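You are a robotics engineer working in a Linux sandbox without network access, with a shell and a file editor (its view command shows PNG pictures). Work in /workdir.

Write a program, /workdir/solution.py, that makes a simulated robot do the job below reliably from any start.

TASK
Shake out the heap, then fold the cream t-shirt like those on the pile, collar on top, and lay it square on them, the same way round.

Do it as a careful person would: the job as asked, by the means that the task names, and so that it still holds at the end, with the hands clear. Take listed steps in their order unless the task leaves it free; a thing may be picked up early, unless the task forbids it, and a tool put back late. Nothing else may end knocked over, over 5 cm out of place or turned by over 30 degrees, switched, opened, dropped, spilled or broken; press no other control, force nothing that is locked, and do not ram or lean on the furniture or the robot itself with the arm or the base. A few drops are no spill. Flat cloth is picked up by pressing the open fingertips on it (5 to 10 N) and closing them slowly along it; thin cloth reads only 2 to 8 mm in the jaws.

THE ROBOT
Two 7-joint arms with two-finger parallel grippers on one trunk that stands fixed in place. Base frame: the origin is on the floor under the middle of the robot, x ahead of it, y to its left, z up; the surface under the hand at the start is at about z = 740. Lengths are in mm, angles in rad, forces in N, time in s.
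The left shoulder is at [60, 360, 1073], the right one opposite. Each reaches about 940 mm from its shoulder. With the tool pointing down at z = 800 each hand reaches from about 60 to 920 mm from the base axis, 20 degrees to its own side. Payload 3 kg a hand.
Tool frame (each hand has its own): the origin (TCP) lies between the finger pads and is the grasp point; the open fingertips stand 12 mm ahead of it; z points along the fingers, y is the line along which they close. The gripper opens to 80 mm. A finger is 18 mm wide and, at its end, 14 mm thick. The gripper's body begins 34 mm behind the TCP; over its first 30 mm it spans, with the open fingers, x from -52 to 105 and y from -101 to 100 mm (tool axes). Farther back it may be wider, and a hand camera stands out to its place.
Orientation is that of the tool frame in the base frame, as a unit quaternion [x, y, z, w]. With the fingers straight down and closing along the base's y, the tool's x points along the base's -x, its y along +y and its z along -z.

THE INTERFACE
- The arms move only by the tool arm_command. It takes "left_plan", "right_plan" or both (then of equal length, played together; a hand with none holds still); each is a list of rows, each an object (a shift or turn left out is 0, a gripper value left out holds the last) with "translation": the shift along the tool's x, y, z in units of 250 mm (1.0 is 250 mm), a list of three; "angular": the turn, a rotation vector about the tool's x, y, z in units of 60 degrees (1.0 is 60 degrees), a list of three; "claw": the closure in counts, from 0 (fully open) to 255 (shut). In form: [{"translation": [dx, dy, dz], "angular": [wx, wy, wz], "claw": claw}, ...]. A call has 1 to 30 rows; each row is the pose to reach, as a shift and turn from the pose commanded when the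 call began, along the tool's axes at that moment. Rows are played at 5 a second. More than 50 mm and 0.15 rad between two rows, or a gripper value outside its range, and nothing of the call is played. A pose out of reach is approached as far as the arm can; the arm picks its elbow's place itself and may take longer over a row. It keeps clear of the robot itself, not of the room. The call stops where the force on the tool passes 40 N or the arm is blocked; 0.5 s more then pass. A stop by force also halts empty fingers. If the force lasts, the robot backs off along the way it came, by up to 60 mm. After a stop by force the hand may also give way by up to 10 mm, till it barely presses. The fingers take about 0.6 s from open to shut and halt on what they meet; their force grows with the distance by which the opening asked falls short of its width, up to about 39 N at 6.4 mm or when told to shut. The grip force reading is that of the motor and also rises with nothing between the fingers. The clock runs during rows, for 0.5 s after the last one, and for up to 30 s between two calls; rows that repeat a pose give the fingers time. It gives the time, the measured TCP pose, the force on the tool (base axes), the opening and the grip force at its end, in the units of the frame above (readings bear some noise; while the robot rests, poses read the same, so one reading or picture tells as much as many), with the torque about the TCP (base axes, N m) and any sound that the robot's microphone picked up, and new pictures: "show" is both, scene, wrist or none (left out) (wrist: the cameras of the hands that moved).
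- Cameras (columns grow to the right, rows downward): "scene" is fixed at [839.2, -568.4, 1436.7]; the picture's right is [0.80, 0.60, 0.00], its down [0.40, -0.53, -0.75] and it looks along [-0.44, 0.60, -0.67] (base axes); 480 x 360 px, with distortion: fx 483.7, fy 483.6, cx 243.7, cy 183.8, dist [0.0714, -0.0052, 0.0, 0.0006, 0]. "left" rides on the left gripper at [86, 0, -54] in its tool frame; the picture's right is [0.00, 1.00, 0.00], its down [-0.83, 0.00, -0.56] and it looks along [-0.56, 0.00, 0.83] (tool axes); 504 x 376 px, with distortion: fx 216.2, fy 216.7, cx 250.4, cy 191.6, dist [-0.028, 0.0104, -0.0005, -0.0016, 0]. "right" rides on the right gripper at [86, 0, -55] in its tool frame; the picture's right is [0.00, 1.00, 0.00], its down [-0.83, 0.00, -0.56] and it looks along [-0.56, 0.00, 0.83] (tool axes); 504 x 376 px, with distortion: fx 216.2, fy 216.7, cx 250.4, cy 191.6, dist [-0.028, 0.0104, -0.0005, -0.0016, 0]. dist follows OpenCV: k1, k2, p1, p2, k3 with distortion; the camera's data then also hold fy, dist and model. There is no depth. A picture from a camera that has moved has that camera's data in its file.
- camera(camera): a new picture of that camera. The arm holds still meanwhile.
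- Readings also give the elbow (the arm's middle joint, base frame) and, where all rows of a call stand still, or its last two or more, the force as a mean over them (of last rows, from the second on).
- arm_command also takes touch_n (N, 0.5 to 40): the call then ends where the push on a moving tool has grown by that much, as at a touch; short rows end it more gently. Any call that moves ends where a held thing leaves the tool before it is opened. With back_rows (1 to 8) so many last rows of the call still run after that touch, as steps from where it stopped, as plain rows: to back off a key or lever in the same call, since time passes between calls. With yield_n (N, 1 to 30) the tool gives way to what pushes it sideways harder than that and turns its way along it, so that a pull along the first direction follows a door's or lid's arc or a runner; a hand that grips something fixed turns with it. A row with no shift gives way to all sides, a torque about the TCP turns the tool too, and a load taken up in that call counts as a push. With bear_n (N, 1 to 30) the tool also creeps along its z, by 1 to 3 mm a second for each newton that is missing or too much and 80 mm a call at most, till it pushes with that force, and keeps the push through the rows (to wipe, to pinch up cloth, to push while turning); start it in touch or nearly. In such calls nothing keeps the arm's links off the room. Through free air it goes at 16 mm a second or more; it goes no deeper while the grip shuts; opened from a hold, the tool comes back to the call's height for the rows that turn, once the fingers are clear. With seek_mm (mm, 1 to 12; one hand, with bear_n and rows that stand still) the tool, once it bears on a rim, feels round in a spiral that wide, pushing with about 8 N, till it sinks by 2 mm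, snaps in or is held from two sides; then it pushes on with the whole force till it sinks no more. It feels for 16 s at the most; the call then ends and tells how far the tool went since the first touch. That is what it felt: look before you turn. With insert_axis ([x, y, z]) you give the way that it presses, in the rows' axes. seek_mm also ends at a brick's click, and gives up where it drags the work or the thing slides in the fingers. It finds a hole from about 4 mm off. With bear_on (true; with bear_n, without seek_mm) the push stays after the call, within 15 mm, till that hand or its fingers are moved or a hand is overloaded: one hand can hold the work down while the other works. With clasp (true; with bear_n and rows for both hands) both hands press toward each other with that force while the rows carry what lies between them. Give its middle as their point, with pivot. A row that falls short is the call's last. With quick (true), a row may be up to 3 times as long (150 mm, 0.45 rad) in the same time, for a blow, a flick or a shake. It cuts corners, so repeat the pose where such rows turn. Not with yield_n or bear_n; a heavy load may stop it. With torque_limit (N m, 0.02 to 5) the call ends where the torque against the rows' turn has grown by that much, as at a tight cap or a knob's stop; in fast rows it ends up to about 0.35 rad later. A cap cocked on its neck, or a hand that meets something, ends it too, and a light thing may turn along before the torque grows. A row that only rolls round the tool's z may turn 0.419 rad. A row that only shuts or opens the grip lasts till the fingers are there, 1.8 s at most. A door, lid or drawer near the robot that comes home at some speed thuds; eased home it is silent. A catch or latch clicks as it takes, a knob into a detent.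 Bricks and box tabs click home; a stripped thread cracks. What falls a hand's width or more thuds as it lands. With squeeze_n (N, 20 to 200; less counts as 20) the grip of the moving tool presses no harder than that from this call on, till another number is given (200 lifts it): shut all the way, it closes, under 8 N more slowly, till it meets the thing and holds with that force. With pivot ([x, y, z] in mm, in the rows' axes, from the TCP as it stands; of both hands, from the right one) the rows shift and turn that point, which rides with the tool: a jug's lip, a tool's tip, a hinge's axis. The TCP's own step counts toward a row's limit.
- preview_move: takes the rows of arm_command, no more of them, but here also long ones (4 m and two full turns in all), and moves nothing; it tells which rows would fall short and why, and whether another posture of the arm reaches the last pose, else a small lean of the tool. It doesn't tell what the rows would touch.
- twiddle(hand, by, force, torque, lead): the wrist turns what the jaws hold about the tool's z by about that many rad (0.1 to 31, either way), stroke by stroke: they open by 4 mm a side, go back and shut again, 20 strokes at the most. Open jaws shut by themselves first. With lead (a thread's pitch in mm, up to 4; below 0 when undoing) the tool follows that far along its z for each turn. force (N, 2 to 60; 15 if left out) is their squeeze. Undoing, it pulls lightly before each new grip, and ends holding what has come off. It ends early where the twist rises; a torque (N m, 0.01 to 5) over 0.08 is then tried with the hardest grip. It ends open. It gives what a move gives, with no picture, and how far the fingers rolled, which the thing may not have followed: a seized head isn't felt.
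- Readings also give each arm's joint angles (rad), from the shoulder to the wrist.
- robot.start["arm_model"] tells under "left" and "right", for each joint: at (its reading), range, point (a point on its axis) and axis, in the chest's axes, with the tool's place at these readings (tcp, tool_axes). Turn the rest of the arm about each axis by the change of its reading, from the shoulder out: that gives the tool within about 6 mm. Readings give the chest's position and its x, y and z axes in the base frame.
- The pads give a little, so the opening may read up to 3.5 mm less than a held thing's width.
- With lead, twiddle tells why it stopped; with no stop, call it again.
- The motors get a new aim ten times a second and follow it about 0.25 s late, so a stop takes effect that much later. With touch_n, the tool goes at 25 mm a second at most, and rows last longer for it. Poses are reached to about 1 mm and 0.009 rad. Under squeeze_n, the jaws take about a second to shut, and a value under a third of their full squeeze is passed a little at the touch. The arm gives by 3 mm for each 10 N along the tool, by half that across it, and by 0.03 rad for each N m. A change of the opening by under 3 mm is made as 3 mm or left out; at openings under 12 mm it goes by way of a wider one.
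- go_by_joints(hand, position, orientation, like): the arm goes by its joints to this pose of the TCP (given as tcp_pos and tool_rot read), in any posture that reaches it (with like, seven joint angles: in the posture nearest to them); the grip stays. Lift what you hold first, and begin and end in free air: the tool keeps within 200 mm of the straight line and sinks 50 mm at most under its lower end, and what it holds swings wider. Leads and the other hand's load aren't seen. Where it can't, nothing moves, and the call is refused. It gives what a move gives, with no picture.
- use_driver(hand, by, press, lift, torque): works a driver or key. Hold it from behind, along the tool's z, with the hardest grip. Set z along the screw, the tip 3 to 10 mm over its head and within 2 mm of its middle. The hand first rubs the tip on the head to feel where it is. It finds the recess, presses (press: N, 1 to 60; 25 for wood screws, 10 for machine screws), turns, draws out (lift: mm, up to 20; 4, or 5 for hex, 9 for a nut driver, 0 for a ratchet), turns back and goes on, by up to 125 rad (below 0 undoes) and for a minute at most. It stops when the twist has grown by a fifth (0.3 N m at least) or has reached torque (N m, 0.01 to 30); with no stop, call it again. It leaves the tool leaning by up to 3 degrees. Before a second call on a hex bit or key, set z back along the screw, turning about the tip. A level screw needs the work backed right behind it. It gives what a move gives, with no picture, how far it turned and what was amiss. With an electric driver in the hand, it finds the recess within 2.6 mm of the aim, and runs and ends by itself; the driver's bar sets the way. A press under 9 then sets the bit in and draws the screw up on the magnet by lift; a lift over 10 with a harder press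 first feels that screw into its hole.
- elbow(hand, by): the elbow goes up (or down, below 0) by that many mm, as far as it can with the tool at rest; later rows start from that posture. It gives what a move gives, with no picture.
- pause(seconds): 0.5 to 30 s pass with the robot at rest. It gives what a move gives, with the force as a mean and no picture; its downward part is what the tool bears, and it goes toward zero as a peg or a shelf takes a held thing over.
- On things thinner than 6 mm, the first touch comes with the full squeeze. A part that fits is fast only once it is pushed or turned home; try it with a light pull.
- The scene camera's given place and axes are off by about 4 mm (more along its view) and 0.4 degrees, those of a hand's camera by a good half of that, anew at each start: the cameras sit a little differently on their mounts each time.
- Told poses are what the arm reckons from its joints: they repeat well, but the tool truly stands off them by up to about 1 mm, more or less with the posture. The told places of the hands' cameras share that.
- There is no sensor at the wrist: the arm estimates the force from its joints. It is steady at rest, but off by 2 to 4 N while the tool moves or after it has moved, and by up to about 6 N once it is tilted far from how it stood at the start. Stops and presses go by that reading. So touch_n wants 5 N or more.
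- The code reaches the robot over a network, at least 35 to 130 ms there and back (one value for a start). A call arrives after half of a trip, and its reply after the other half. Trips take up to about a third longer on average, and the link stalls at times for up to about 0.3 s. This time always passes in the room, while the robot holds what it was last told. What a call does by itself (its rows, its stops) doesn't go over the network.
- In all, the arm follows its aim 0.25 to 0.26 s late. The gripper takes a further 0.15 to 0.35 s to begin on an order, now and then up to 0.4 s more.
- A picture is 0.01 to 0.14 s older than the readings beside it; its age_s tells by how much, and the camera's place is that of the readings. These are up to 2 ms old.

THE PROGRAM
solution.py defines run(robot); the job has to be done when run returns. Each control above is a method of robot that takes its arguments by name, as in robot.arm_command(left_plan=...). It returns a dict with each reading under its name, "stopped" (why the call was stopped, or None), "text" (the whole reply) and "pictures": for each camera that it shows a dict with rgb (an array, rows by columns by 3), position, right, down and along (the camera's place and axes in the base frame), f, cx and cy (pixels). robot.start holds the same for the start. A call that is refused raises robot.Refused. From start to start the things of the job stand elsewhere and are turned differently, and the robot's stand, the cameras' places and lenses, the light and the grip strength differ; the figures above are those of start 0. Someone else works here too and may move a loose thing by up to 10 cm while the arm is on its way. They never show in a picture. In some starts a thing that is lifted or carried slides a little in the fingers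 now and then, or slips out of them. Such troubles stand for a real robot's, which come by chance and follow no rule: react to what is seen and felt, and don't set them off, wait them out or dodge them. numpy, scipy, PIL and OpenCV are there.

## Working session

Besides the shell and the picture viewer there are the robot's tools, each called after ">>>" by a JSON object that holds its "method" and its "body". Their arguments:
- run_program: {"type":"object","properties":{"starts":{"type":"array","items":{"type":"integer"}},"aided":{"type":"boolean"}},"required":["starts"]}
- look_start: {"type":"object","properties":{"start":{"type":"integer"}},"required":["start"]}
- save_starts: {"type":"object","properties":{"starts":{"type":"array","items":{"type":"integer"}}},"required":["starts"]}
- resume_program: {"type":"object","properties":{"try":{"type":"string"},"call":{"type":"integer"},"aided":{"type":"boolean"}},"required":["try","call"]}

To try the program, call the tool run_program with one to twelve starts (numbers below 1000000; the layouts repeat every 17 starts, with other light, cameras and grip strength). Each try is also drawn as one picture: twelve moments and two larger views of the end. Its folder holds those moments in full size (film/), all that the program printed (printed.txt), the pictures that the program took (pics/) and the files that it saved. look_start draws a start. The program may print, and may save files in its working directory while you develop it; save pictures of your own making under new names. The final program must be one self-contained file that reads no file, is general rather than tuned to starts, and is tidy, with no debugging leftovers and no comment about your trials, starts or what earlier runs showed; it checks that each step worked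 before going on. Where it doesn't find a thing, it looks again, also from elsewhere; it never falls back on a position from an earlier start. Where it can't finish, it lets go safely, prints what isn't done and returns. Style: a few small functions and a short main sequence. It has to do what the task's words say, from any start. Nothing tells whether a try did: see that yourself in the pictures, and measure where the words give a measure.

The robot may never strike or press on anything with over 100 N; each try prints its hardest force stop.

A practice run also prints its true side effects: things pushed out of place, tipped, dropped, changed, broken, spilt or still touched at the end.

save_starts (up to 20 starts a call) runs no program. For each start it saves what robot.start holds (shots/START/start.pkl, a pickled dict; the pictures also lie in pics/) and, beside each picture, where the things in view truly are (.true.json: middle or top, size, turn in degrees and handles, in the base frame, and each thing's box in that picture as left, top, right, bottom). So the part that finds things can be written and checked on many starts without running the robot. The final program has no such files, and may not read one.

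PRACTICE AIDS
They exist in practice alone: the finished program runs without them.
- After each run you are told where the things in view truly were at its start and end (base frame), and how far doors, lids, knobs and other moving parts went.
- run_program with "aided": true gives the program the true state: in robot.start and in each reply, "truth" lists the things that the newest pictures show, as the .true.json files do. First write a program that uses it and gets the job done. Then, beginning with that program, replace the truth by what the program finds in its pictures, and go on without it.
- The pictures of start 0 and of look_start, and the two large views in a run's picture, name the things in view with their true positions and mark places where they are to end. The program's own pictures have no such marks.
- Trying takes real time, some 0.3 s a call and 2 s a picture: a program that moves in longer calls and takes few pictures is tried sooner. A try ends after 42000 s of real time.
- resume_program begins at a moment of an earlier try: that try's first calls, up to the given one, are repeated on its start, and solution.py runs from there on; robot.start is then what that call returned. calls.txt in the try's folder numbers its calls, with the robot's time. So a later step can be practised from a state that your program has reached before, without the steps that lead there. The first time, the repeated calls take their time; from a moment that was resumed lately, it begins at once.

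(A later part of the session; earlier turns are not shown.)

```bash
cd /workdir && cat src/3_see.py src/4_plan.py
```

```text
# ---------------------------------------------------------------- seeing

CELL = 2.0
GRID = grid(np.arange(200, 940, CELL), np.arange(-800, 760, CELL))


def project(pic, points):
    d = points - np.asarray(pic["position"])
    depth = d @ pic["along"]
    x, y = (d @ pic[axis] / np.maximum(depth, 1) for axis in ("right", "down"))
    k1, k2, p1, p2, k3 = pic["dist"]
    r = np.minimum(x * x + y * y, 3)
    s = 1 + k1 * r + k2 * r ** 2 + k3 * r ** 3
    column = pic["f"] * (x * s + 2 * p1 * x * y + p2 * (r + 2 * x * x)) + pic["cx"]
    row = pic["fy"] * (y * s + p1 * (r + 2 * y * y) + 2 * p2 * x * y) + pic["cy"]
    return np.where((depth > 20)[..., None], np.stack([column, row], -1), -99).astype(np.float32)


def top_view(pic, z):
    """A hand camera's picture laid out on the plane z: log colours, and where it shows more than the fingers."""
    pixels = project(pic, np.dstack([GRID, np.full(GRID.shape[:2], z)]))
    height, width = pic["rgb"].shape[:2]
    fingers = (pixels[..., 1] > 0.645 * height) & (abs(pixels[..., 0] - width / 2) > 0.135 * width)
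    shown = (pixels > 2).all(-1) & (pixels < [width - 3, 0.94 * height]).all(-1) & ~fingers
    rgb = cv2.remap(pic["rgb"], pixels, None, cv2.INTER_LINEAR).astype(np.float32)
    return np.log(cv2.GaussianBlur(rgb, (0, 0), 0.8) + 2), shown


def local_mean(image, mask, radius):
    small = [cv2.resize(a.astype(np.float32), None, fx=0.2, fy=0.2, interpolation=cv2.INTER_AREA) for a in (image * mask, mask)]
    total, weight = (cv2.GaussianBlur(a, (0, 0), radius / CELL / 5) for a in small)
    return cv2.resize(total / (weight + 1e-9), image.shape[::-1])


def contrast(pic, z):
    """How cloth-like each place is, and how much yellower, lighter and greener than the bare table."""
    tone, shown = top_view(pic, z)
    layers = tone[..., :2].mean(-1) - tone[..., 2], tone.mean(-1), tone[..., 1] - tone[..., 0]
    near = shown & (GRID[..., 0] > 340) & (norm(GRID - pic["position"][:2]) < 600)
    lit = shown & (layers[1] > np.median(layers[1][near]) - 0.6)
    smooth = local_mean(layers[0], shown, 5)
    bare = lit & (abs(smooth - np.percentile(smooth[near], 18)) < 0.04)
    yellow, light, green = (a - local_mean(a, bare, r) for a, r in zip(layers, (90, 50, 90)))
    tint, shine = np.clip(yellow / 0.11, -0.5, 1.3), np.clip(light / 0.45, -0.3, 1)
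    return np.stack([np.minimum((tint + shine) / 2, tint + 0.35), yellow, light, green]) * shown, shown


class View:
    """What some pictures show together of the plane z."""

    def __init__(self, pics, z=TABLE + 4):
        layers, shown = zip(*(contrast(pic, z) for pic in pics))
        weights = [s / (1 + (norm(GRID - pic["position"][:2]) / 350) ** 4) for s, pic in zip(shown, pics)]
        cloth, self.yellow, self.light, green = sum(a * w for a, w in zip(layers, weights)) / (sum(weights) + 1e-9)
        self.cloth = cloth > 0.45
        self.footprint = self.cloth & np.all([(a[0] > 0.35) | ~s for a, s in zip(layers, shown)], 0)
        greener, lighter = (a - local_mean(a, self.cloth, 25) for a in (green, self.light))
        self.leaves = (greener > 0.02) & (lighter < -0.1) & (distance(tidy(self.cloth, 0, 18)) < -12)


def tidy(mask, speck, gap):
    """Drop specks from a mask and close gaps in it."""
    for operation, size in ((cv2.MORPH_OPEN, speck), (cv2.MORPH_CLOSE, gap)):
        disc = cv2.getStructuringElement(cv2.MORPH_ELLIPSE, (int(size / CELL) | 1,) * 2)
        mask = cv2.morphologyEx(mask.astype(np.uint8), operation, disc)
    return mask > 0


def patches(mask, least_area):
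    labels, count = ndimage.label(tidy(mask, 10, 0))
    return [labels == k for k in range(1, count + 1) if np.sum(labels == k) * CELL ** 2 > least_area]


def patch_near(mask, near):
    """The patch of the mask that has most of itself near a place."""
    found = patches(mask, 4000)
    if not found:
        raise Setback("no cloth is in view")
    best = max(found, key=lambda patch: np.exp(-(norm(GRID[patch] - near) / 200) ** 2).sum())
    return ndimage.binary_fill_holes(tidy(best, 0, 18))


def sample(image, points):
    return ndimage.map_coordinates(image, np.moveaxis((points - GRID[0, 0]) / CELL, -1, 0), order=1, mode="nearest")


def distance(mask):
    """Distance from the mask's rim, negative inside it."""
    inner, outer = (cv2.distanceTransform(m.astype(np.uint8), cv2.DIST_L2, 5) for m in (mask, ~mask))
    return cv2.GaussianBlur((outer - inner) * CELL, (0, 0), 1)


def rim(mask):
    contours = cv2.findContours(mask.astype(np.uint8), cv2.RETR_EXTERNAL, cv2.CHAIN_APPROX_NONE)[0]
    columns, rows = max(contours, key=len)[:, 0].T
    return GRID[rows, columns]


def edge_from(mask, start, direction):
    """Where a ray that starts inside the mask leaves it."""
    ray = start + np.arange(600)[:, None] * direction
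    return ray[np.argmax(sample(distance(mask), ray) > 0)]


def fit(mask, outline, inner, poses):
    """The pose that lays an outline on the mask's rim with the inner points inside, and its mean error."""
    field = distance(mask)

    def error(pose, cap):
        off_rim = np.minimum(abs(sample(field, place(outline, pose))), cap).mean(-1)
        return off_rim + np.clip(sample(field, place(inner, pose)) + 10, 0, cap).mean(-1)

    best = poses[np.argsort(error(poses, 25))[:40]]
    random = np.random.default_rng(0)
    for spread in (8, 6, 4, 3, 2, 1.5, 1):
        steps = random.normal(0, spread, (len(best), 12, 3)) * [1, 1, 0.4]
        poses = np.vstack([best, (best[:, None] + steps).reshape(-1, 3)])
        best = poses[np.argsort(error(poses, 12))[:20]]
    return best[0], error(best[0], 12)


def find_front_edge(pics):
    steps = 0
    for pic in pics:
        tone, shown = top_view(pic, TABLE)
        light = np.ma.array(tone.mean(-1), mask=~shown)[:110]
        steps = steps + np.ma.median(abs(light[3:] - light[:-3]), axis=1).filled(0)
    return GRID[np.argmax(steps) + 2, 0, 0]


def find_box(mask, guess):
    """The pose of the middle, the width and the length of the least rectangle round a patch that heads about so."""
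    middle, _, angle = cv2.minAreaRect(rim(mask).astype(np.float32))
    pose = np.r_[middle, wrap(angle, guess, 90)]
    return (pose, *np.ptp(local(rim(mask), pose), axis=1))


def find_folded(view, near):
    """The box of a folded shirt; its print lies on the half away from the collar."""
    mask = patch_near(view.cloth, near)
    leaves = GRID[view.leaves & mask]
    if len(leaves) < 20:
        raise Setback("no folded shirt is in view")
    return find_box(mask, heading(GRID[mask].mean(0) - np.median(leaves, 0)))


def find_tip(mask, outward):
    """The end that sticks out most, favouring one direction, and the heading from that end into the cloth."""
    points, body, depth = rim(mask), GRID[mask], distance(mask)
    protrusion = sample(distance(depth < max(-40, 0.7 * depth.min())), points)
    tip = body[norm(body - points[np.argmax(protrusion + points @ outward)]) < 30].mean(0)
    return tip, heading(body[norm(body - tip) < 50].mean(0) - tip)


def find_collar(mask):
    """The shirt's pose from the outline of its collar, its shoulders and one of its sleeves, and the error."""
    poses = np.array([[*(p + 14 * way(a)), a] for p in rim(mask)[::4] for a in range(0, 360, 8)])
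    fits = []
    for side in (1, -1):
        outline = np.vstack([trace(NECK_TO_SLEEVE[:5] * [-side, 1], 20), trace(NECK_TO_SLEEVE * [side, 1], 9)])
        fits.append(fit(mask, outline, np.array([[-90, 90], [0, 50], [110, 70], [200, 130]]) * [side, 1], poses))
    return min(fits, key=lambda found: found[1])


def find_flat(mask, guess):
    """The pose of a shirt that lies spread out, from the outline of its body, and the error."""
    half = np.vstack([trace(NECK_TO_SLEEVE[:5], 12), trace([[HALF_BODY, 240], [HALF_BODY, SHIRT_LENGTH], [0, SHIRT_LENGTH]], 14)])
    poses = guess + grid(range(-60, 61, 15), range(-60, 61, 15), range(-12, 13, 3)).reshape(-1, 3)
    return fit(mask, np.vstack([half, half * [-1, 1]]), [0, 240], poses)


# ---------------------------------------------------------------- planning

SHOULDER_GRIP = np.array([[156, 67], [-156, 67]], float)
FOLD_LINE, FOLD_ENDS = 101, (48, 456)
SPINE_GRIP = np.array([[82, 0], [-82, 0]], float)


def excess(value, limit):
    return np.maximum(value - limit, 0) ** 2


class Table:
    """The free part of the table, between the pile and the other things, and what is known of the shirt on it."""

    def __init__(self, front, left, pile, shirt):
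        self.front, self.left, self.pile, self.shirt = front, left, pile, shirt
        self.pile_home = pile
        self.outward = vec(0, -0.25)

    def off_pile(self, points):
        u, v = local(points, self.pile)
        return np.maximum(abs(u) - PILE_WIDTH / 2, abs(v) - PILE_LENGTH / 2)

    def margin(self, points):
        x, y = np.moveaxis(points, -1, 0)
        edges = [x - self.front + 30, self.front + TABLE_DEPTH - x, self.left + 15 - y, y - self.pile[1]]
        return np.min(edges + [self.off_pile(points)], 0)

    def free(self):
        """Where in a top view cloth can only be the shirt."""
        return (self.margin(GRID) > 0) & (GRID[..., 1] < self.left - 4) & (self.off_pile(GRID) > 22)

    def lane(self):
        """The y of a line away from the robot with room for both hands far apart on either side."""
        return min(max(100, self.pile[1] + 280), self.left - 390)

    def crowding(self, outline, poses):
        return 3 * excess(40, self.margin(place(outline, poses))).max(-1)

    def strain(self, points, low=True):
        """How awkward it is to have the left and the right hand at these pairs of points."""
        total = 0
        for k, h in enumerate(HANDS):
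            p = points[..., k, :]
            arm, other = p - ARM_BASE[h][:2], points[..., 1 - k, :] - ARM_BASE[h][:2]
            share = np.clip((arm * other).sum(-1) / norm(arm) ** 2, 0, 1)
            far = norm(arm) - (0 if low else 45)
            total += 0.05 * excess(far, 680) + 2 * excess(far, 785) + 0.3 * excess(370 if low else 320, norm(arm))
            gap, wanted = norm(other - share[..., None] * arm), np.minimum(250, norm(other - arm))
            total += 0.1 * excess(wanted, gap) + 5 * excess(0.8 * wanted, gap)
            if low:
                total += 5 * excess(135, self.left - p[..., 1]) + excess(50, self.off_pile(p))
        return total

    def collar_poses(self):
        return grid(self.front + np.arange(420, 580, 10), np.arange(self.pile[1], self.left, 12), np.arange(-40, 41, 5)).reshape(-1, 3)


def fold_grip(side, order, inset=0):
    """The ends of the fold line on one side of the shirt; order 1 gives the shoulder's end to the left hand."""
    return np.array([[side * (FOLD_LINE - inset), v] for v in FOLD_ENDS[::order]], float)


FOLDS = [(side, order) for side in (1, -1) for order in (1, -1)]


def plan_strip(table, fold, room):
    """The cost of the best place to lay the strip with this fold, and that place."""
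    poses = table.collar_poses()
    cost = table.crowding(trace(rectangle(270, 10, SHIRT_LENGTH) - [30 * fold[0], 0], 50), poses)
    cost += room.crowding(trace(rectangle(PILE_WIDTH, 10, SHIRT_LENGTH), 50), poses)
    cost += table.strain(place(fold_grip(*fold), poses)) + table.strain(place(fold_grip(*fold, 250), poses), low=False)
    cost += room.strain(place(SPINE_GRIP + [0, PILE_LENGTH], poses)) + 0.5 * poses[:, 2] ** 2
    return cost.min(), poses[np.argmin(cost)]


def plan_flat(table):
    """Where to spread the shirt so that it lies free and the hands can get at a fold line."""
    poses = table.collar_poses()
    half = np.vstack([NECK_TO_SLEEVE[2:5], [[215, 110], [195, 210], [HALF_BODY, 350], [HALF_BODY, SHIRT_LENGTH]]])
    cost = table.crowding(np.vstack([half, half * [-1, 1]]), poses) + table.strain(place(SHOULDER_GRIP, poses))
    cost += table.strain(place(SHOULDER_GRIP + [0, 400], poses), low=False)
    cost += np.min([table.strain(place(fold_grip(*fold), poses)) + plan_strip(table, fold, table)[0] for fold in FOLDS], 0)
    return poses[np.argmin(cost)]


def overreach(pile):
    """How far the left hand falls short of laying the shirt on a pile with this pose."""
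    far, near = np.moveaxis(reach("left", place([[84, -135], [84, 103]], pile)), -1, 0)
    return np.maximum(far - 855, near - 800)


def pushed(pile, target, share=1.0):
    """The pile's pose part way along the arc on which a push at the middle of its side brings it to the target."""
    chord = target - pile[:2]
    push = pile[2] + 90 * np.sign(wrap(heading(chord) - pile[2]))
    bend = wrap(heading(chord) - push)
    length = norm(chord) * share * np.sinc(bend * share / 180) / np.sinc(bend / 180)
    middle = pile[:2] + length[..., None] * way(push + bend * share)
    return np.concatenate([middle, (pile[2] + 2 * bend * share)[..., None]], -1)


def plan_pile(table):
    """The nearest pose to slide the pile to where both hands can work on it."""
    targets = table.pile[:2] + grid(np.arange(-160, 161, 8), np.arange(40, 330, 8)).reshape(-1, 2)
    poses = pushed(table.pile, targets)
    length, turn = norm(targets - table.pile[:2]), abs(poses[:, 2] - table.pile[2])
    cost = length + excess(overreach(poses), 0) + excess(turn, length / 4.5) + excess(abs(poses[:, 2]), 35)
    return poses[np.argmin(cost + excess(table.front + 170, targets[:, 0]))]
```

```bash
cd /workdir && cat src/5_steps.py; echo ------; cat dev/wrap.py; echo ------; cat dev/x1.py; echo -----; cat dev/all.sh
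```

```text
# ---------------------------------------------------------------- looking at the table

def survey(arms):
    """Find the table's front edge, the pile, the heap, and where the other things begin."""
    for aside in (0, 60, -60):
        pics = arms.pictures({"left": (vec(370, 330 + aside, 1150), tool(0, 8, 180)),
                              "right": (vec(440, -300 + aside, 1150), tool(0, 10, 180))})
        front, view = find_front_edge(pics), View(pics)
        things = patches(view.footprint & (GRID[..., 0] > front + 10) & (GRID[..., 0] < front + 600), 600)
        is_cloth = [np.median(view.yellow[t]) < 0.16 and np.median(view.light[t]) > 0.1 and t.sum() > 3000 for t in things]
        shirts = sorted((t for t, cloth in zip(things, is_cloth) if cloth), key=lambda t: np.sum(t & view.leaves))
        if len(shirts) == 2:
            heap, pile = (GRID[t].mean(0) for t in shirts)
            starts = [GRID[t][:, 1].min() for t, cloth in zip(things, is_cloth) if not cloth]
            return Table(front, min([y for y in starts if y > heap[1] + 100] + [700]), look_at_pile(arms, pile)[0], heap)
    raise Setback("the heap and the pile were not found")


def look_at_pile(arms, near, top=PILE_TOP):
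    """The pose, width and length of the pile's top, seen from straight above."""
    for _ in range(3):
        station = {"right": (at(near + [20, 0], 1080), tool(0, 20, 180))}
        if norm(arms.position("left")[:2] - near) < 380:
            station["left"] = parked("left", near)
        view = View(arms.pictures(station)[:1], top)
        found = find_folded(view, near)
        if norm(found[0][:2] - near) < 60:
            break
        near = found[0][:2]
    return found


def look_at_shirt(arms, table):
    """Look at the shirt from both sides; gives the view and the patch that the shirt covers."""
    for height in (1080, 1160):
        spots = vec(np.clip(table.shirt[0] - 20, 470, 560), table.shirt[1]) + [[0, 190], [0, -190]]
        view = View(arms.pictures({h: (at(p, height), tool(heading(table.shirt - p))) for h, p in zip(HANDS, spots)}))
        mask = patch_near(view.cloth & table.free(), table.shirt)
        shift = GRID[mask].mean(0) - table.shirt
        table.shirt = table.shirt + shift
        if norm(shift) < 130:
            break
    return view, mask


def parked(hand, work):
    """A place and attitude that keep an idle hand out of the other's way."""
    return vec(450, SIDE[hand] * max(300, SIDE[hand] * work[1] + 330), 1120), tool(-45 * SIDE[hand])


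# ---------------------------------------------------------------- shaking out

TRAIL = -60


def take_tip(arms, hand, tip, inward):
    arms.go({OTHER[hand]: parked(OTHER[hand], tip)})
    arms.pinch({hand: (at(tip, TABLE + 17), tool(inward))}, 54, {hand: 4 * way(inward)})


def bring_over(arms, table, tip, inward):
    """The right hand carries an end of the shirt to where the left can take it."""
    take_tip(arms, "right", tip, inward)
    target = vec(min(tip[0], 580), min(max(tip[1] + 400, 0), table.left - 135))
    high = [at(p, 1000) for p in (0.8 * tip + 0.2 * target, 0.3 * tip + 0.7 * target)]
    arms.go({"right": (high[0], tool(90)), "left": parked("left", target)}, {"right": (high[1],)}, {"right": (at(target, 778),)})
    arms.release(["right"])
    table.shirt, table.outward = target - [0, 200], vec(0, 1)


def shake_by_tip(arms, table, tip, inward):
    """The left hand lifts the shirt by one end and shakes it; the end that hangs lowest goes to the right hand."""
    take_tip(arms, "left", tip, inward)
    spot = vec(570, min(max(30, table.pile[1] + 210), table.left - 300))
    yaw = arms.yaw["left"] - inward + TRAIL - 26

    def hang(back, z, lean):
        return at(spot - back * way(TRAIL), z), tool(yaw, lean, -45)

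    arms.go(arms.shifted(["left"], [0, 0, 200]), {"left": hang(30, 1400, 45), "right": parked("right", spot)})
    arms.shake(["left"], [0, 0, -110], 2)
    watch = at(spot + 150 * way(TRAIL), 1040), tool(TRAIL + 180)
    arms.go({"left": hang(30, 1250, 35)}, {"left": hang(230, 1070, 25)}, step=35)
    view = View(arms.pictures({"right": watch}))
    end, inward = find_tip(patch_near(view.cloth & table.free() & (norm(GRID - spot) < 220), spot), 2 * way(TRAIL))
    arms.pinch({"right": (at(end + 3 * way(inward), TABLE + 17), tool(inward))}, 50, {"right": 4 * way(inward)})


def lay_stretched(arms, table):
    """Stretch the shirt between the hands and draw it onto the table."""
    def line(x, half):
        return vec(x, table.lane()) + [[0, half], [0, -half]]

    arms.go(arms.shifted(["right"], [0, 0, 150]), facing(line(450, 205), 1170, 20))
    arms.go(facing(line(450, 260), 1170, 20), touch_n=8)
    half = norm(arms.position("left") - arms.position("right")) / 2
    arms.shake(HANDS, [70, 0, 0], 1)
    end = facing(line(730, half), 775, 10)
    if table.off_pile(line(730, half)[1]) < 50:
        end["right"][0][2] = PILE_TOP + 22
    arms.go(facing(line(400, half), 1080, 15), facing(line(650, half), 820, 12), end)
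    arms.release(HANDS)
    table.shirt, table.outward = vec(580, table.lane() + 20), vec(0, -1)


def shake_out(arms, table):
    """Shake and stretch the shirt until its collar and shoulders lie open; gives its patch and pose."""
    for _ in range(5):
        view, mask = look_at_shirt(arms, table)
        pose, error = find_collar(mask)
        if error < 4.7 and mask.sum() * CELL ** 2 > 70000:
            return mask, pose
        tip, inward = find_tip(patch_near(mask & view.footprint, table.shirt), table.outward)
        if reach("left", tip) > 800:
            bring_over(arms, table, tip, inward)
        else:
            shake_by_tip(arms, table, tip, inward)
            lay_stretched(arms, table)
    raise Setback("the collar does not show")


# ---------------------------------------------------------------- folding

def take_shoulders(arms, table, mask, pose):
    """Pinch both shoulders, each with one finger on the cloth and one beyond its edge."""
    sides = min(([1, -1], [-1, 1]), key=lambda s: table.strain(place(SHOULDER_GRIP * [s[0], 1], pose)))
    station, draw = {}, {}
    for h, side in zip(HANDS, sides):
        out = way(pose[2] + 27 * side)
        seam = place([158 * side, 56], pose)[0]
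        edge = seam + out * np.clip((edge_from(mask, seam - 50 * out, out) - seam) @ out, -25, 25)
        across = wrap(heading(out) + 90, heading(place([0, 56], pose)[0] - seam), 180)
        station[h], draw[h] = (at(edge - 6 * out, TABLE + 17), tool(across)), -15 * out
    arms.pinch(station, 36, draw)


def spread_out(arms, table, mask, pose):
    """Lay the shirt out by its shoulders, front up, until it lies smooth; gives its patch and pose."""
    for allowed in (4.6, 5.6, 7.5):
        take_shoulders(arms, table, mask, pose)
        plan = plan_flat(table)

        def held(v, z, splay=20, lean=0):
            return facing(place([[156, v], [-156, v]], plan), z, splay, -lean * way(plan[2]))

        arms.go(arms.shifted(HANDS, [0, 0, 120]), held(300, 1210), held(482, 1230))
        arms.shake(HANDS, at(70 * way(plan[2]), 0), 2)
        arms.go(held(482, 1190), held(457, 1145), held(107, 790, 10, 10), held(67, 772, 6, 18), step=45)
        arms.release(HANDS)
        table.shirt = place([0, 236], plan)[0]
        view, mask = look_at_shirt(arms, table)
        pose, error = find_flat(mask, plan)
        front_up = np.sum(view.leaves & mask) > 50
        table.outward = 2 * way(pose[2] + (140 if front_up else -140))
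        if not front_up:
            raise Setback("the shirt lies face down")
        if error < allowed:
            return mask, pose
    raise Setback("the shirt does not lie smooth")


DRAPE = [(60, 415, 0), (65, 380, 0), (220, 220, 0), (250, 200, 0), (165, 180, 15), (60, 85, 15), (5, 38, 15), (-3, 30, 15)]


def fold_sides(arms, table, mask, pose, room):
    """Lift the shirt by one fold line and drape it to and fro, so that both sides end up under the middle."""
    fold = min(FOLDS, key=lambda f: table.strain(place(fold_grip(*f), pose)) + plan_strip(table, f, room)[0])
    side, order = fold
    plan = plan_strip(table, fold, room)[1]
    middle, ahead = place([side * FOLD_LINE, 240], pose)[0], way(pose[2])
    ends = np.array([edge_from(mask, middle, ahead) - 22 * ahead, edge_from(mask, middle, -ahead) + 20 * ahead])[::order]
    arms.pinch(facing(ends, TABLE + 17), 44)
    half = norm(ends[0] - ends[1]) / 2 + 3

    def held(base, inset, height, lean=0):
        line = [[side * (FOLD_LINE - inset), 252 + k * half] for k in (-order, order)]
        return facing(place(line, base), TABLE + height, 0, lean * way(base[2] - 90 * side))

    arms.go(held(pose, 30, 120), held(pose, 60, 260), held(pose, 50, 415), held(plan, *DRAPE[0]), rest=2)
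    arms.go(*(held(plan, *point) for point in DRAPE[1:]), step=35)
    arms.release(HANDS)
    table.shirt = place([0, 243], plan)[0]
    return plan


def check_strip(arms, table, guess):
    """The pose of the middle of the shirt with its sides folded under."""
    view, mask = look_at_shirt(arms, table)
    pose, width, length = find_box(mask, guess[2])
    table.outward = 2 * way(pose[2] + 150)
    if abs(width - PILE_WIDTH) > 27 or abs(length - 2 * PILE_LENGTH) > 28 or mask.sum() * CELL ** 2 < 0.87 * width * length:
        raise Setback("the sides are not folded under neatly")
    return pose


def lay_on_pile(arms, table, strip):
    """Lift the strip across its middle, which folds it in half, and draw it onto the pile."""
    arms.pinch(facing(place(SPINE_GRIP, strip), TABLE + 22, 4), 50)

    def held(base, v, z, lean=0):
        return facing(place([[84, v], [-84, v]], base), z, 8, lean * way(base[2]))

    arms.go(held(strip, 0, 860), held(strip, 0, 1066), held(table.pile, -135, PILE_TOP + 285), rest=2)
    arms.go(held(table.pile, -135, PILE_TOP + 235), held(table.pile, 85, PILE_TOP + 52, 10),
            held(table.pile, 103, PILE_TOP + 36, 15), step=35)
    arms.release(HANDS)


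def slide_pile(arms, table, target, lean):
    """Push the pile along the table with the backs of the open fingers; leaning keeps the hand off a shirt on top."""
    side = 90 * np.sign(wrap(heading(target - table.pile[:2]) - table.pile[2]))

    def pushing(share, gap, z):
        pose = pushed(table.pile, target, share)
        push = pose[2] + side
        p = pose[:2] - way(push) * (117 + lean / 7 + gap)
        return {"right": (at(p, z), tool(push + (180 if side < 0 else 0), lean, push), OPEN)}

    low = TABLE + 16.5
    arms.go({**pushing(0, 45, 930), "left": parked("left", pushing(0, 45, 0)["right"][0] + [0, 80, 0])}, pushing(0, 35, 800))
    arms.go(pushing(0, 35, low), step=12)
    arms.go(*(pushing(share, 0, low) for share in np.linspace(0, 1, 7)), step=14, turn=0.06)
    arms.go(pushing(1, 35, low + 12), pushing(1, 60, 930))


# ---------------------------------------------------------------- the job

def let_go(arms, table):
    """Lay down whatever the hands hold on the free table, and lift them clear."""
    holding = [h for h in HANDS if arms.holds(h)]
    if holding:
        middle = np.mean([arms.position(h) for h in holding], 0)
        table.shirt = vec(540, table.lane() + 40)
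        for goal in (at(middle, max(middle[2], 1150)), at(table.shirt - [80, 0], 1150), at(table.shirt + [80, 0], 830)):
            idle = {h: parked(h, goal) for h in HANDS if h not in holding}
            try:
                arms.go({**arms.shifted(holding, goal - np.mean([arms.position(h) for h in holding], 0)), **idle})
            except Setback:
                break
    arms.release(HANDS)


def fold_and_stack(arms, table):
    mask, pose = spread_out(arms, table, *shake_out(arms, table))
    work = plan_pile(table) if overreach(table.pile) > 0 else table.pile
    strip = fold_sides(arms, table, mask, pose, Table(table.front, table.left, work, None))
    if work is not table.pile:
        slide_pile(arms, table, work[:2], 0)
    table.pile = look_at_pile(arms, work[:2])[0]
    lay_on_pile(arms, table, check_strip(arms, table, strip))
    packet = look_at_pile(arms, table.pile[:2], PILE_TOP + 15)
    for _ in range(3):
        if norm(table.pile[:2] - table.pile_home[:2]) < 25:
            break
        slide_pile(arms, table, table.pile_home[:2], 25)
        table.pile = look_at_pile(arms, table.pile_home[:2], PILE_TOP + 15)[0]


def run(robot):
    arms, table = Arms(robot), None
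    for _ in range(4):
        try:
            table = table or survey(arms)
            fold_and_stack(arms, table)
            return
        except Setback as setback:
            print("Setback:", setback)
        try:
            let_go(arms, table)
        except Setback as setback:
            print("Setback:", setback)
    print("Not done: the shirt is not folded onto the pile.")
------


# ================================================================ development harness (not part of the final program)
import sys as _sys, time as _time
_LOG = open("log.txt", "w")
CLOCK_LIMIT = 230
def log(*a): print(*a, file=_LOG, flush=True)
def _short(v):
    if isinstance(v, (tuple, list)): return "(" + ", ".join(_short(x) for x in v) + ")"
    if isinstance(v, np.ndarray): return str(np.round(v, 1).tolist()) if v.size < 7 else f"<area {int(v.sum() * 4)}>"
    if isinstance(v, (float, np.floating)): return f"{v:.1f}"
    if isinstance(v, Table): return f"front {v.front} left {v.left} pile {v.pile.round(1)} shirt {v.shirt.round()}"
    return "" if isinstance(v, View) else str(v)
def _traced(name):
    f = globals()[name]
    def wrapped(*a, **k):
        r = f(*a, **k); log("   *", name, _short(r)); return r
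    globals()[name] = wrapped
for _n in "survey find_box find_tip find_collar find_flat plan_flat look_at_shirt".split(): _traced(_n)
class _TimeUp(BaseException): pass
class _Proxy:
    def __init__(s, robot): s.r, s.start, s.Refused, s.n, s.clock = robot, robot.start, robot.Refused, 0, 0
    def __getattr__(s, name):
        def call(**k):
            if s.clock > CLOCK_LIMIT + s.start.get("clock", 0): raise _TimeUp
            f, st = _sys._getframe(1), []
            while f: st.append(f.f_code.co_name); f = f.f_back
            st = [x for x in st[:st.index("run")] if x not in ("play", "go", "wrapped", "<listcomp>", "fold_and_stack", "pictures")][:2][::-1]
            t = _time.time(); s.n += 1
            try: r = getattr(s.r, name)(**k)
            except s.Refused as e: log(s.n, "REFUSED", name, e); raise
            s.clock = r["clock"]
            if name == "camera":
                T = [t for t in r.get("truth", []) if t["name"] == "cream t-shirt"]
                log(s.n, "pic", k["camera"], *[[np.array(c).astype(int).tolist() for c in t["own_corners"] + [t["neck"]]] + [t["top_z"]] for t in T if k["camera"] != "left"],
                    *[(np.round(t["centre"]).tolist(), t["yaw"] + 90) for t in r.get("truth", []) if "folded" in t["name"] and "look_at_pile" in st])
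            else:
                hs = [h for h in HANDS if h + "_plan" in k or k.get("hand") == h]
                log(s.n, f"[{s.clock:.0f}]", "/".join(st), *[f"{h[0]} {np.round(r[h + '_tcp_pos']).astype(int).tolist()} w{r[h + '_width']:.1f} g{r[h + '_finger_force']:.0f} f{norm(np.array(r[h + '_contact_force'])):.0f}" for h in hs], (r["stopped"] or "")[:140])
            return r
        return call
_run = run
_print = print
def print(*a, **k):
    _print(*a, **k)
    if "file" not in k: log("!!", *a)
def run(robot):
    try: _run(_Proxy(robot))
    except _TimeUp: print("time limit of the harness")
------

_shake = Arms.shake
def _shake_pic(self, *a):
    _shake(self, *a)
    if not MOCK: self.robot.camera(camera="scene")
Arms.shake = _shake_pic
_strip = check_strip
def check_strip(arms, table, guess):
    view, mask = look_at_shirt(arms, table)
    pose, width, length = find_box(mask, guess[2]); log("   fill", mask.sum() * 4 / width / length)
    if width > 290 or length < 420: raise Setback("bad strip")
    return pose
def lay_single(arms, table, strip):
    arms.go({"left": parked("left", strip)})
    arms.pinch({"right": (at(strip, TABLE + 22), tool(strip[2] + 90))}, 50)
    def held(base, v, z, lean=0): return {"right": (at(place([0, v], base)[0], z), tool(base[2] + 90, lean, base[2]))}
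    arms.go(held(strip, 0, 860), held(strip, 0, 1066), held(table.pile, -135, PILE_TOP + 285), rest=2)
    p = table.pile[:2] + [-120, 400]
    arms.pictures({"left": (at(p, 960), tool(-60, 40, -60))})
    arms.go(held(table.pile, -135, PILE_TOP + 235), held(table.pile, 85, PILE_TOP + 52, 10), held(table.pile, 103, PILE_TOP + 36, 15), step=35)
    arms.release(["right"])
_two = fold_and_stack
def fold_and_stack(arms, table):
    slide = table.pile[0] > 635 or norm(table.pile[:2] - [498, -436]) < 10
    log("VARIANT slide", slide)
    if slide or overreach(table.pile) < 0: return _two(arms, table)
    mask, pose = spread_out(arms, table, *shake_out(arms, table))
    strip = fold_sides(arms, table, mask, pose, table)
    lay_single(arms, table, check_strip(arms, table, strip))
    look_at_pile(arms, table.pile[:2], PILE_TOP + 15)
MOCK = "dev/world.py" in " ".join(_sys.argv)
-----
cd /workdir; cat src/[0-9]_*.py dev/wrap.py $1 > /tmp/main.py; sed 's#"log.txt"#"log2.txt"#' /tmp/main.py > /tmp/main2.py
(python3 dev/world.py /tmp/main.py 0 1 2 3 4 5 6 7 8 > /tmp/o1 2>&1 & python3 dev/world.py /tmp/main2.py 9 10 11 12 13 14 15 16 > /tmp/o2 2>&1; wait); cat /tmp/o1 /tmp/o2 | cut -c1-170
```

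```bash
cd /workdir && sed -i 's/^MOCK = .*/MOCK = "kin" in _sys.modules/' dev/x1.py && cat dev/world.py | head -80 && time bash dev/all.sh dev/x1.py | head -60
```

```text
"""Mock robot with a toy world that is drawn into the hand cameras. usage: world.py solution.py starts..."""
import sys,os,inspect,runpy,pickle,traceback
sys.path.insert(0,'/workdir/dev')
import mock,kin
exec(open('/workdir/dev/lib2.py').read())
HALF=np.vstack([NECK_TO_SLEEVE,[[175,185],[173,478]]]); SHIRT=np.vstack([HALF,(HALF*[-1,1])[::-1]])
def pose_from(a,b,A,B):
    ang=heading(B-A)-heading(np.diff(place([a,b],vec(0,0,0)),axis=0)[0]); p=vec(0,0,ang); p[:2]=(A+B)/2-place([a,b],p).mean(0); return p
class World(mock.Mock):
    def __init__(s,n):
        super().__init__(n); k=n%17; s.front=GP[k][0]-189; s.left=GP[k][1]-35; s.pile=PILE[k].copy(); s.tip=vec(*CUFF[k])+[12,0]
        s.heap=s.tip+[-20,135]; s.shapes=[s.heap+85*way(np.arange(0,360,20.)),s.tip+np.array([[-15,0],[15,0],[10,90],[-25,90]])]; s.print=None; s.packet=False; s.base={h:s.start['pictures'][h] for h in HANDS}
        s.rel={}
        for h in HANDS:
            R=Rotation.from_quat(s.start[h+'_tool_rot']).inv(); b=s.base[h]
            s.rel[h]={k:R.apply(np.array(b[k])-(np.array(s.start[h+'_tcp_pos']) if k=='position' else 0)) for k in('position','right','down','along')}
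    def stack(s): return [f.function for f in inspect.stack(0)]
    def arm_command(s,**kw):
        st=s.stack(); s.label='/'.join(f for f in st[1:6][::-1] if f not in('play','go','arm_command','<module>','run','wrapped','call'))
        r=super().arm_command(**kw); L,R=(r[h+'_tcp_pos'][:2] for h in HANDS)
        for h in HANDS:
            P,Rr,pts,_=kin.fk(h,s.q[h],True); B=P+mock.BODY@Rr.T
            if h=='right' and min(pts[3][1]-70,B[:,1].min())<s.left-1245+40: s.notes.append(f'  start {s.n} {s.label}: WALL elbow {pts[3].round()}')
            if ((B[:,1]>s.left-5)&(B[:,2]<870)).any(): s.notes.append(f'  start {s.n} {s.label}: CLUTTER {P.round()}')
            if B[:,0].max()>s.front+700: s.notes.append(f'  start {s.n} {s.label}: BACK {P.round()}')
        if 'shake_by_tip' in st and r['left_tcp_pos'][2]<1080 and s.w['left']<10 and 'take_tip' not in st:
            d=way(-60.); s.shapes=[place([[0,0],[70,70],[70,400],[-70,400],[-70,70]],np.r_[L+230*d,-60])]; s.print=None
        if 'release' in st and 'play' in st and 'go' not in st:
            s.print=None
            if 'bring_over' in st: s.shapes=[s.shapes[0],R+np.array([[-15,12],[15,12],[50,-300],[-50,-300]])]
            elif 'lay_stretched' in st: s.shapes=[place(np.array([p for p in SHIRT if tuple(p)!=(173,478)])*[-1,1],pose_from([-262,130],[160,460],L,R))]
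            elif 'spread_out' in st: p=pose_from([156,67],[-156,67],L,R); s.shapes=[place(SHIRT,p)]; s.print=p
            elif 'fold_sides' in st:
                f=[f for f in inspect.stack(0) if f.function=='fold_sides'][0].frame.f_locals; p=f['plan']; s.shapes=[place(rectangle(210,0,486),p)]; s.print=p
            elif any(f.startswith('lay_') for f in st): s.shapes=[]
        if 'slide_pile' in st:
            f=[f for f in inspect.stack(0) if f.function=='slide_pile'][0].frame.f_locals; s.pile=pushed(f['table'].pile,f['target'])
        return r
    def camera(s,camera):
        r=super().camera(camera); P,R=kin.fk(camera,s.q[camera]); pic=dict(s.base[camera])
        for k,v in s.rel[camera].items(): pic[k]=R@v+(P if k=='position' else 0)
        im=np.zeros((376,504,3),np.uint8); im[:]=(60,60,60)
        def poly(Q,z,col):
            Q=trace(np.vstack([Q,Q[:1]]),10); uv=project(pic,np.c_[Q,np.full(len(Q),z)]); uv=uv[uv[:,0]!=-99]
            if len(uv)>2: cv2.fillPoly(im,[(uv*16).astype(np.int32)],col,cv2.LINE_AA,4)
        def leaves(p,v,z):
            for u in(-45,0,45):
                for dv in(-25,0,25): poly(place([u*(1-dv/50)/1.5,v+dv],p)+7*way(np.arange(0,360,45.)),z,(110,112,75))
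        im[:]=(120,112,98); poly(np.array([[-100,-900],[s.front,-900],[s.front,900],[-100,900]]),740,(60,60,60))
        poly(np.array([[160,0],[350,0],[350,130],[160,130]])+[s.front,s.left],740,(190,150,100))
        for Q in s.shapes: poly(Q,744,(190,174,143))
        if s.print is not None: leaves(s.print,160,744)
        poly(place(rectangle(202,-112,114),s.pile),781,(190,174,143)); leaves(s.pile,55,781)
        pic['rgb']=np.clip(im+np.random.default_rng(0).normal(0,1.5,im.shape),0,255).astype(np.uint8); r['pictures']={camera:pic}; return r
if __name__=='__main__':
    os.makedirs('/tmp/mock',exist_ok=True); f=os.path.abspath(sys.argv[1]); os.chdir('/tmp/mock')
    for n in map(int,sys.argv[2:]):
        m=World(n)
        try: runpy.run_path(f)['run'](m)
        except Exception as e: print('FAILED',m.label); traceback.print_exc(limit=-3)
        print(f'start {n}: {m.t:.0f}s {m.calls} calls')
        if m.notes: print('\n'.join(dict.fromkeys(m.notes[:14])))
start 0: 128s 66 calls
start 1: 115s 57 calls
start 2: 114s 58 calls
start 3: 129s 66 calls
start 4: 116s 59 calls
start 5: 158s 76 calls
start 6: 117s 59 calls
start 7: 118s 59 calls
  start 7 call 42 t=89 fold_sides: left joint4 margin 0.05 at [318. 303. 930.] q=[ 0.22 -0.56  0.07  2.98 -0.1   0.91  0.  ]
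start 8: 131s 66 calls
start 9: 116s 57 calls
start 10: 119s 59 calls
start 11: 115s 57 calls
start 12: 131s 67 calls
start 13: 116s 59 calls
start 14: 115s 58 calls
start 15: 117s 59 calls
start 16: 139s 67 calls
real	0m53.738s
user	1m36.753s
sys	0m2.376s
```

```bash
cd /workdir && cat src/[0-9]_*.py dev/wrap.py dev/x1.py > solution.py && python3 -c "import ast;ast.parse(open('solution.py').read())"
```

```text
(no output)
```

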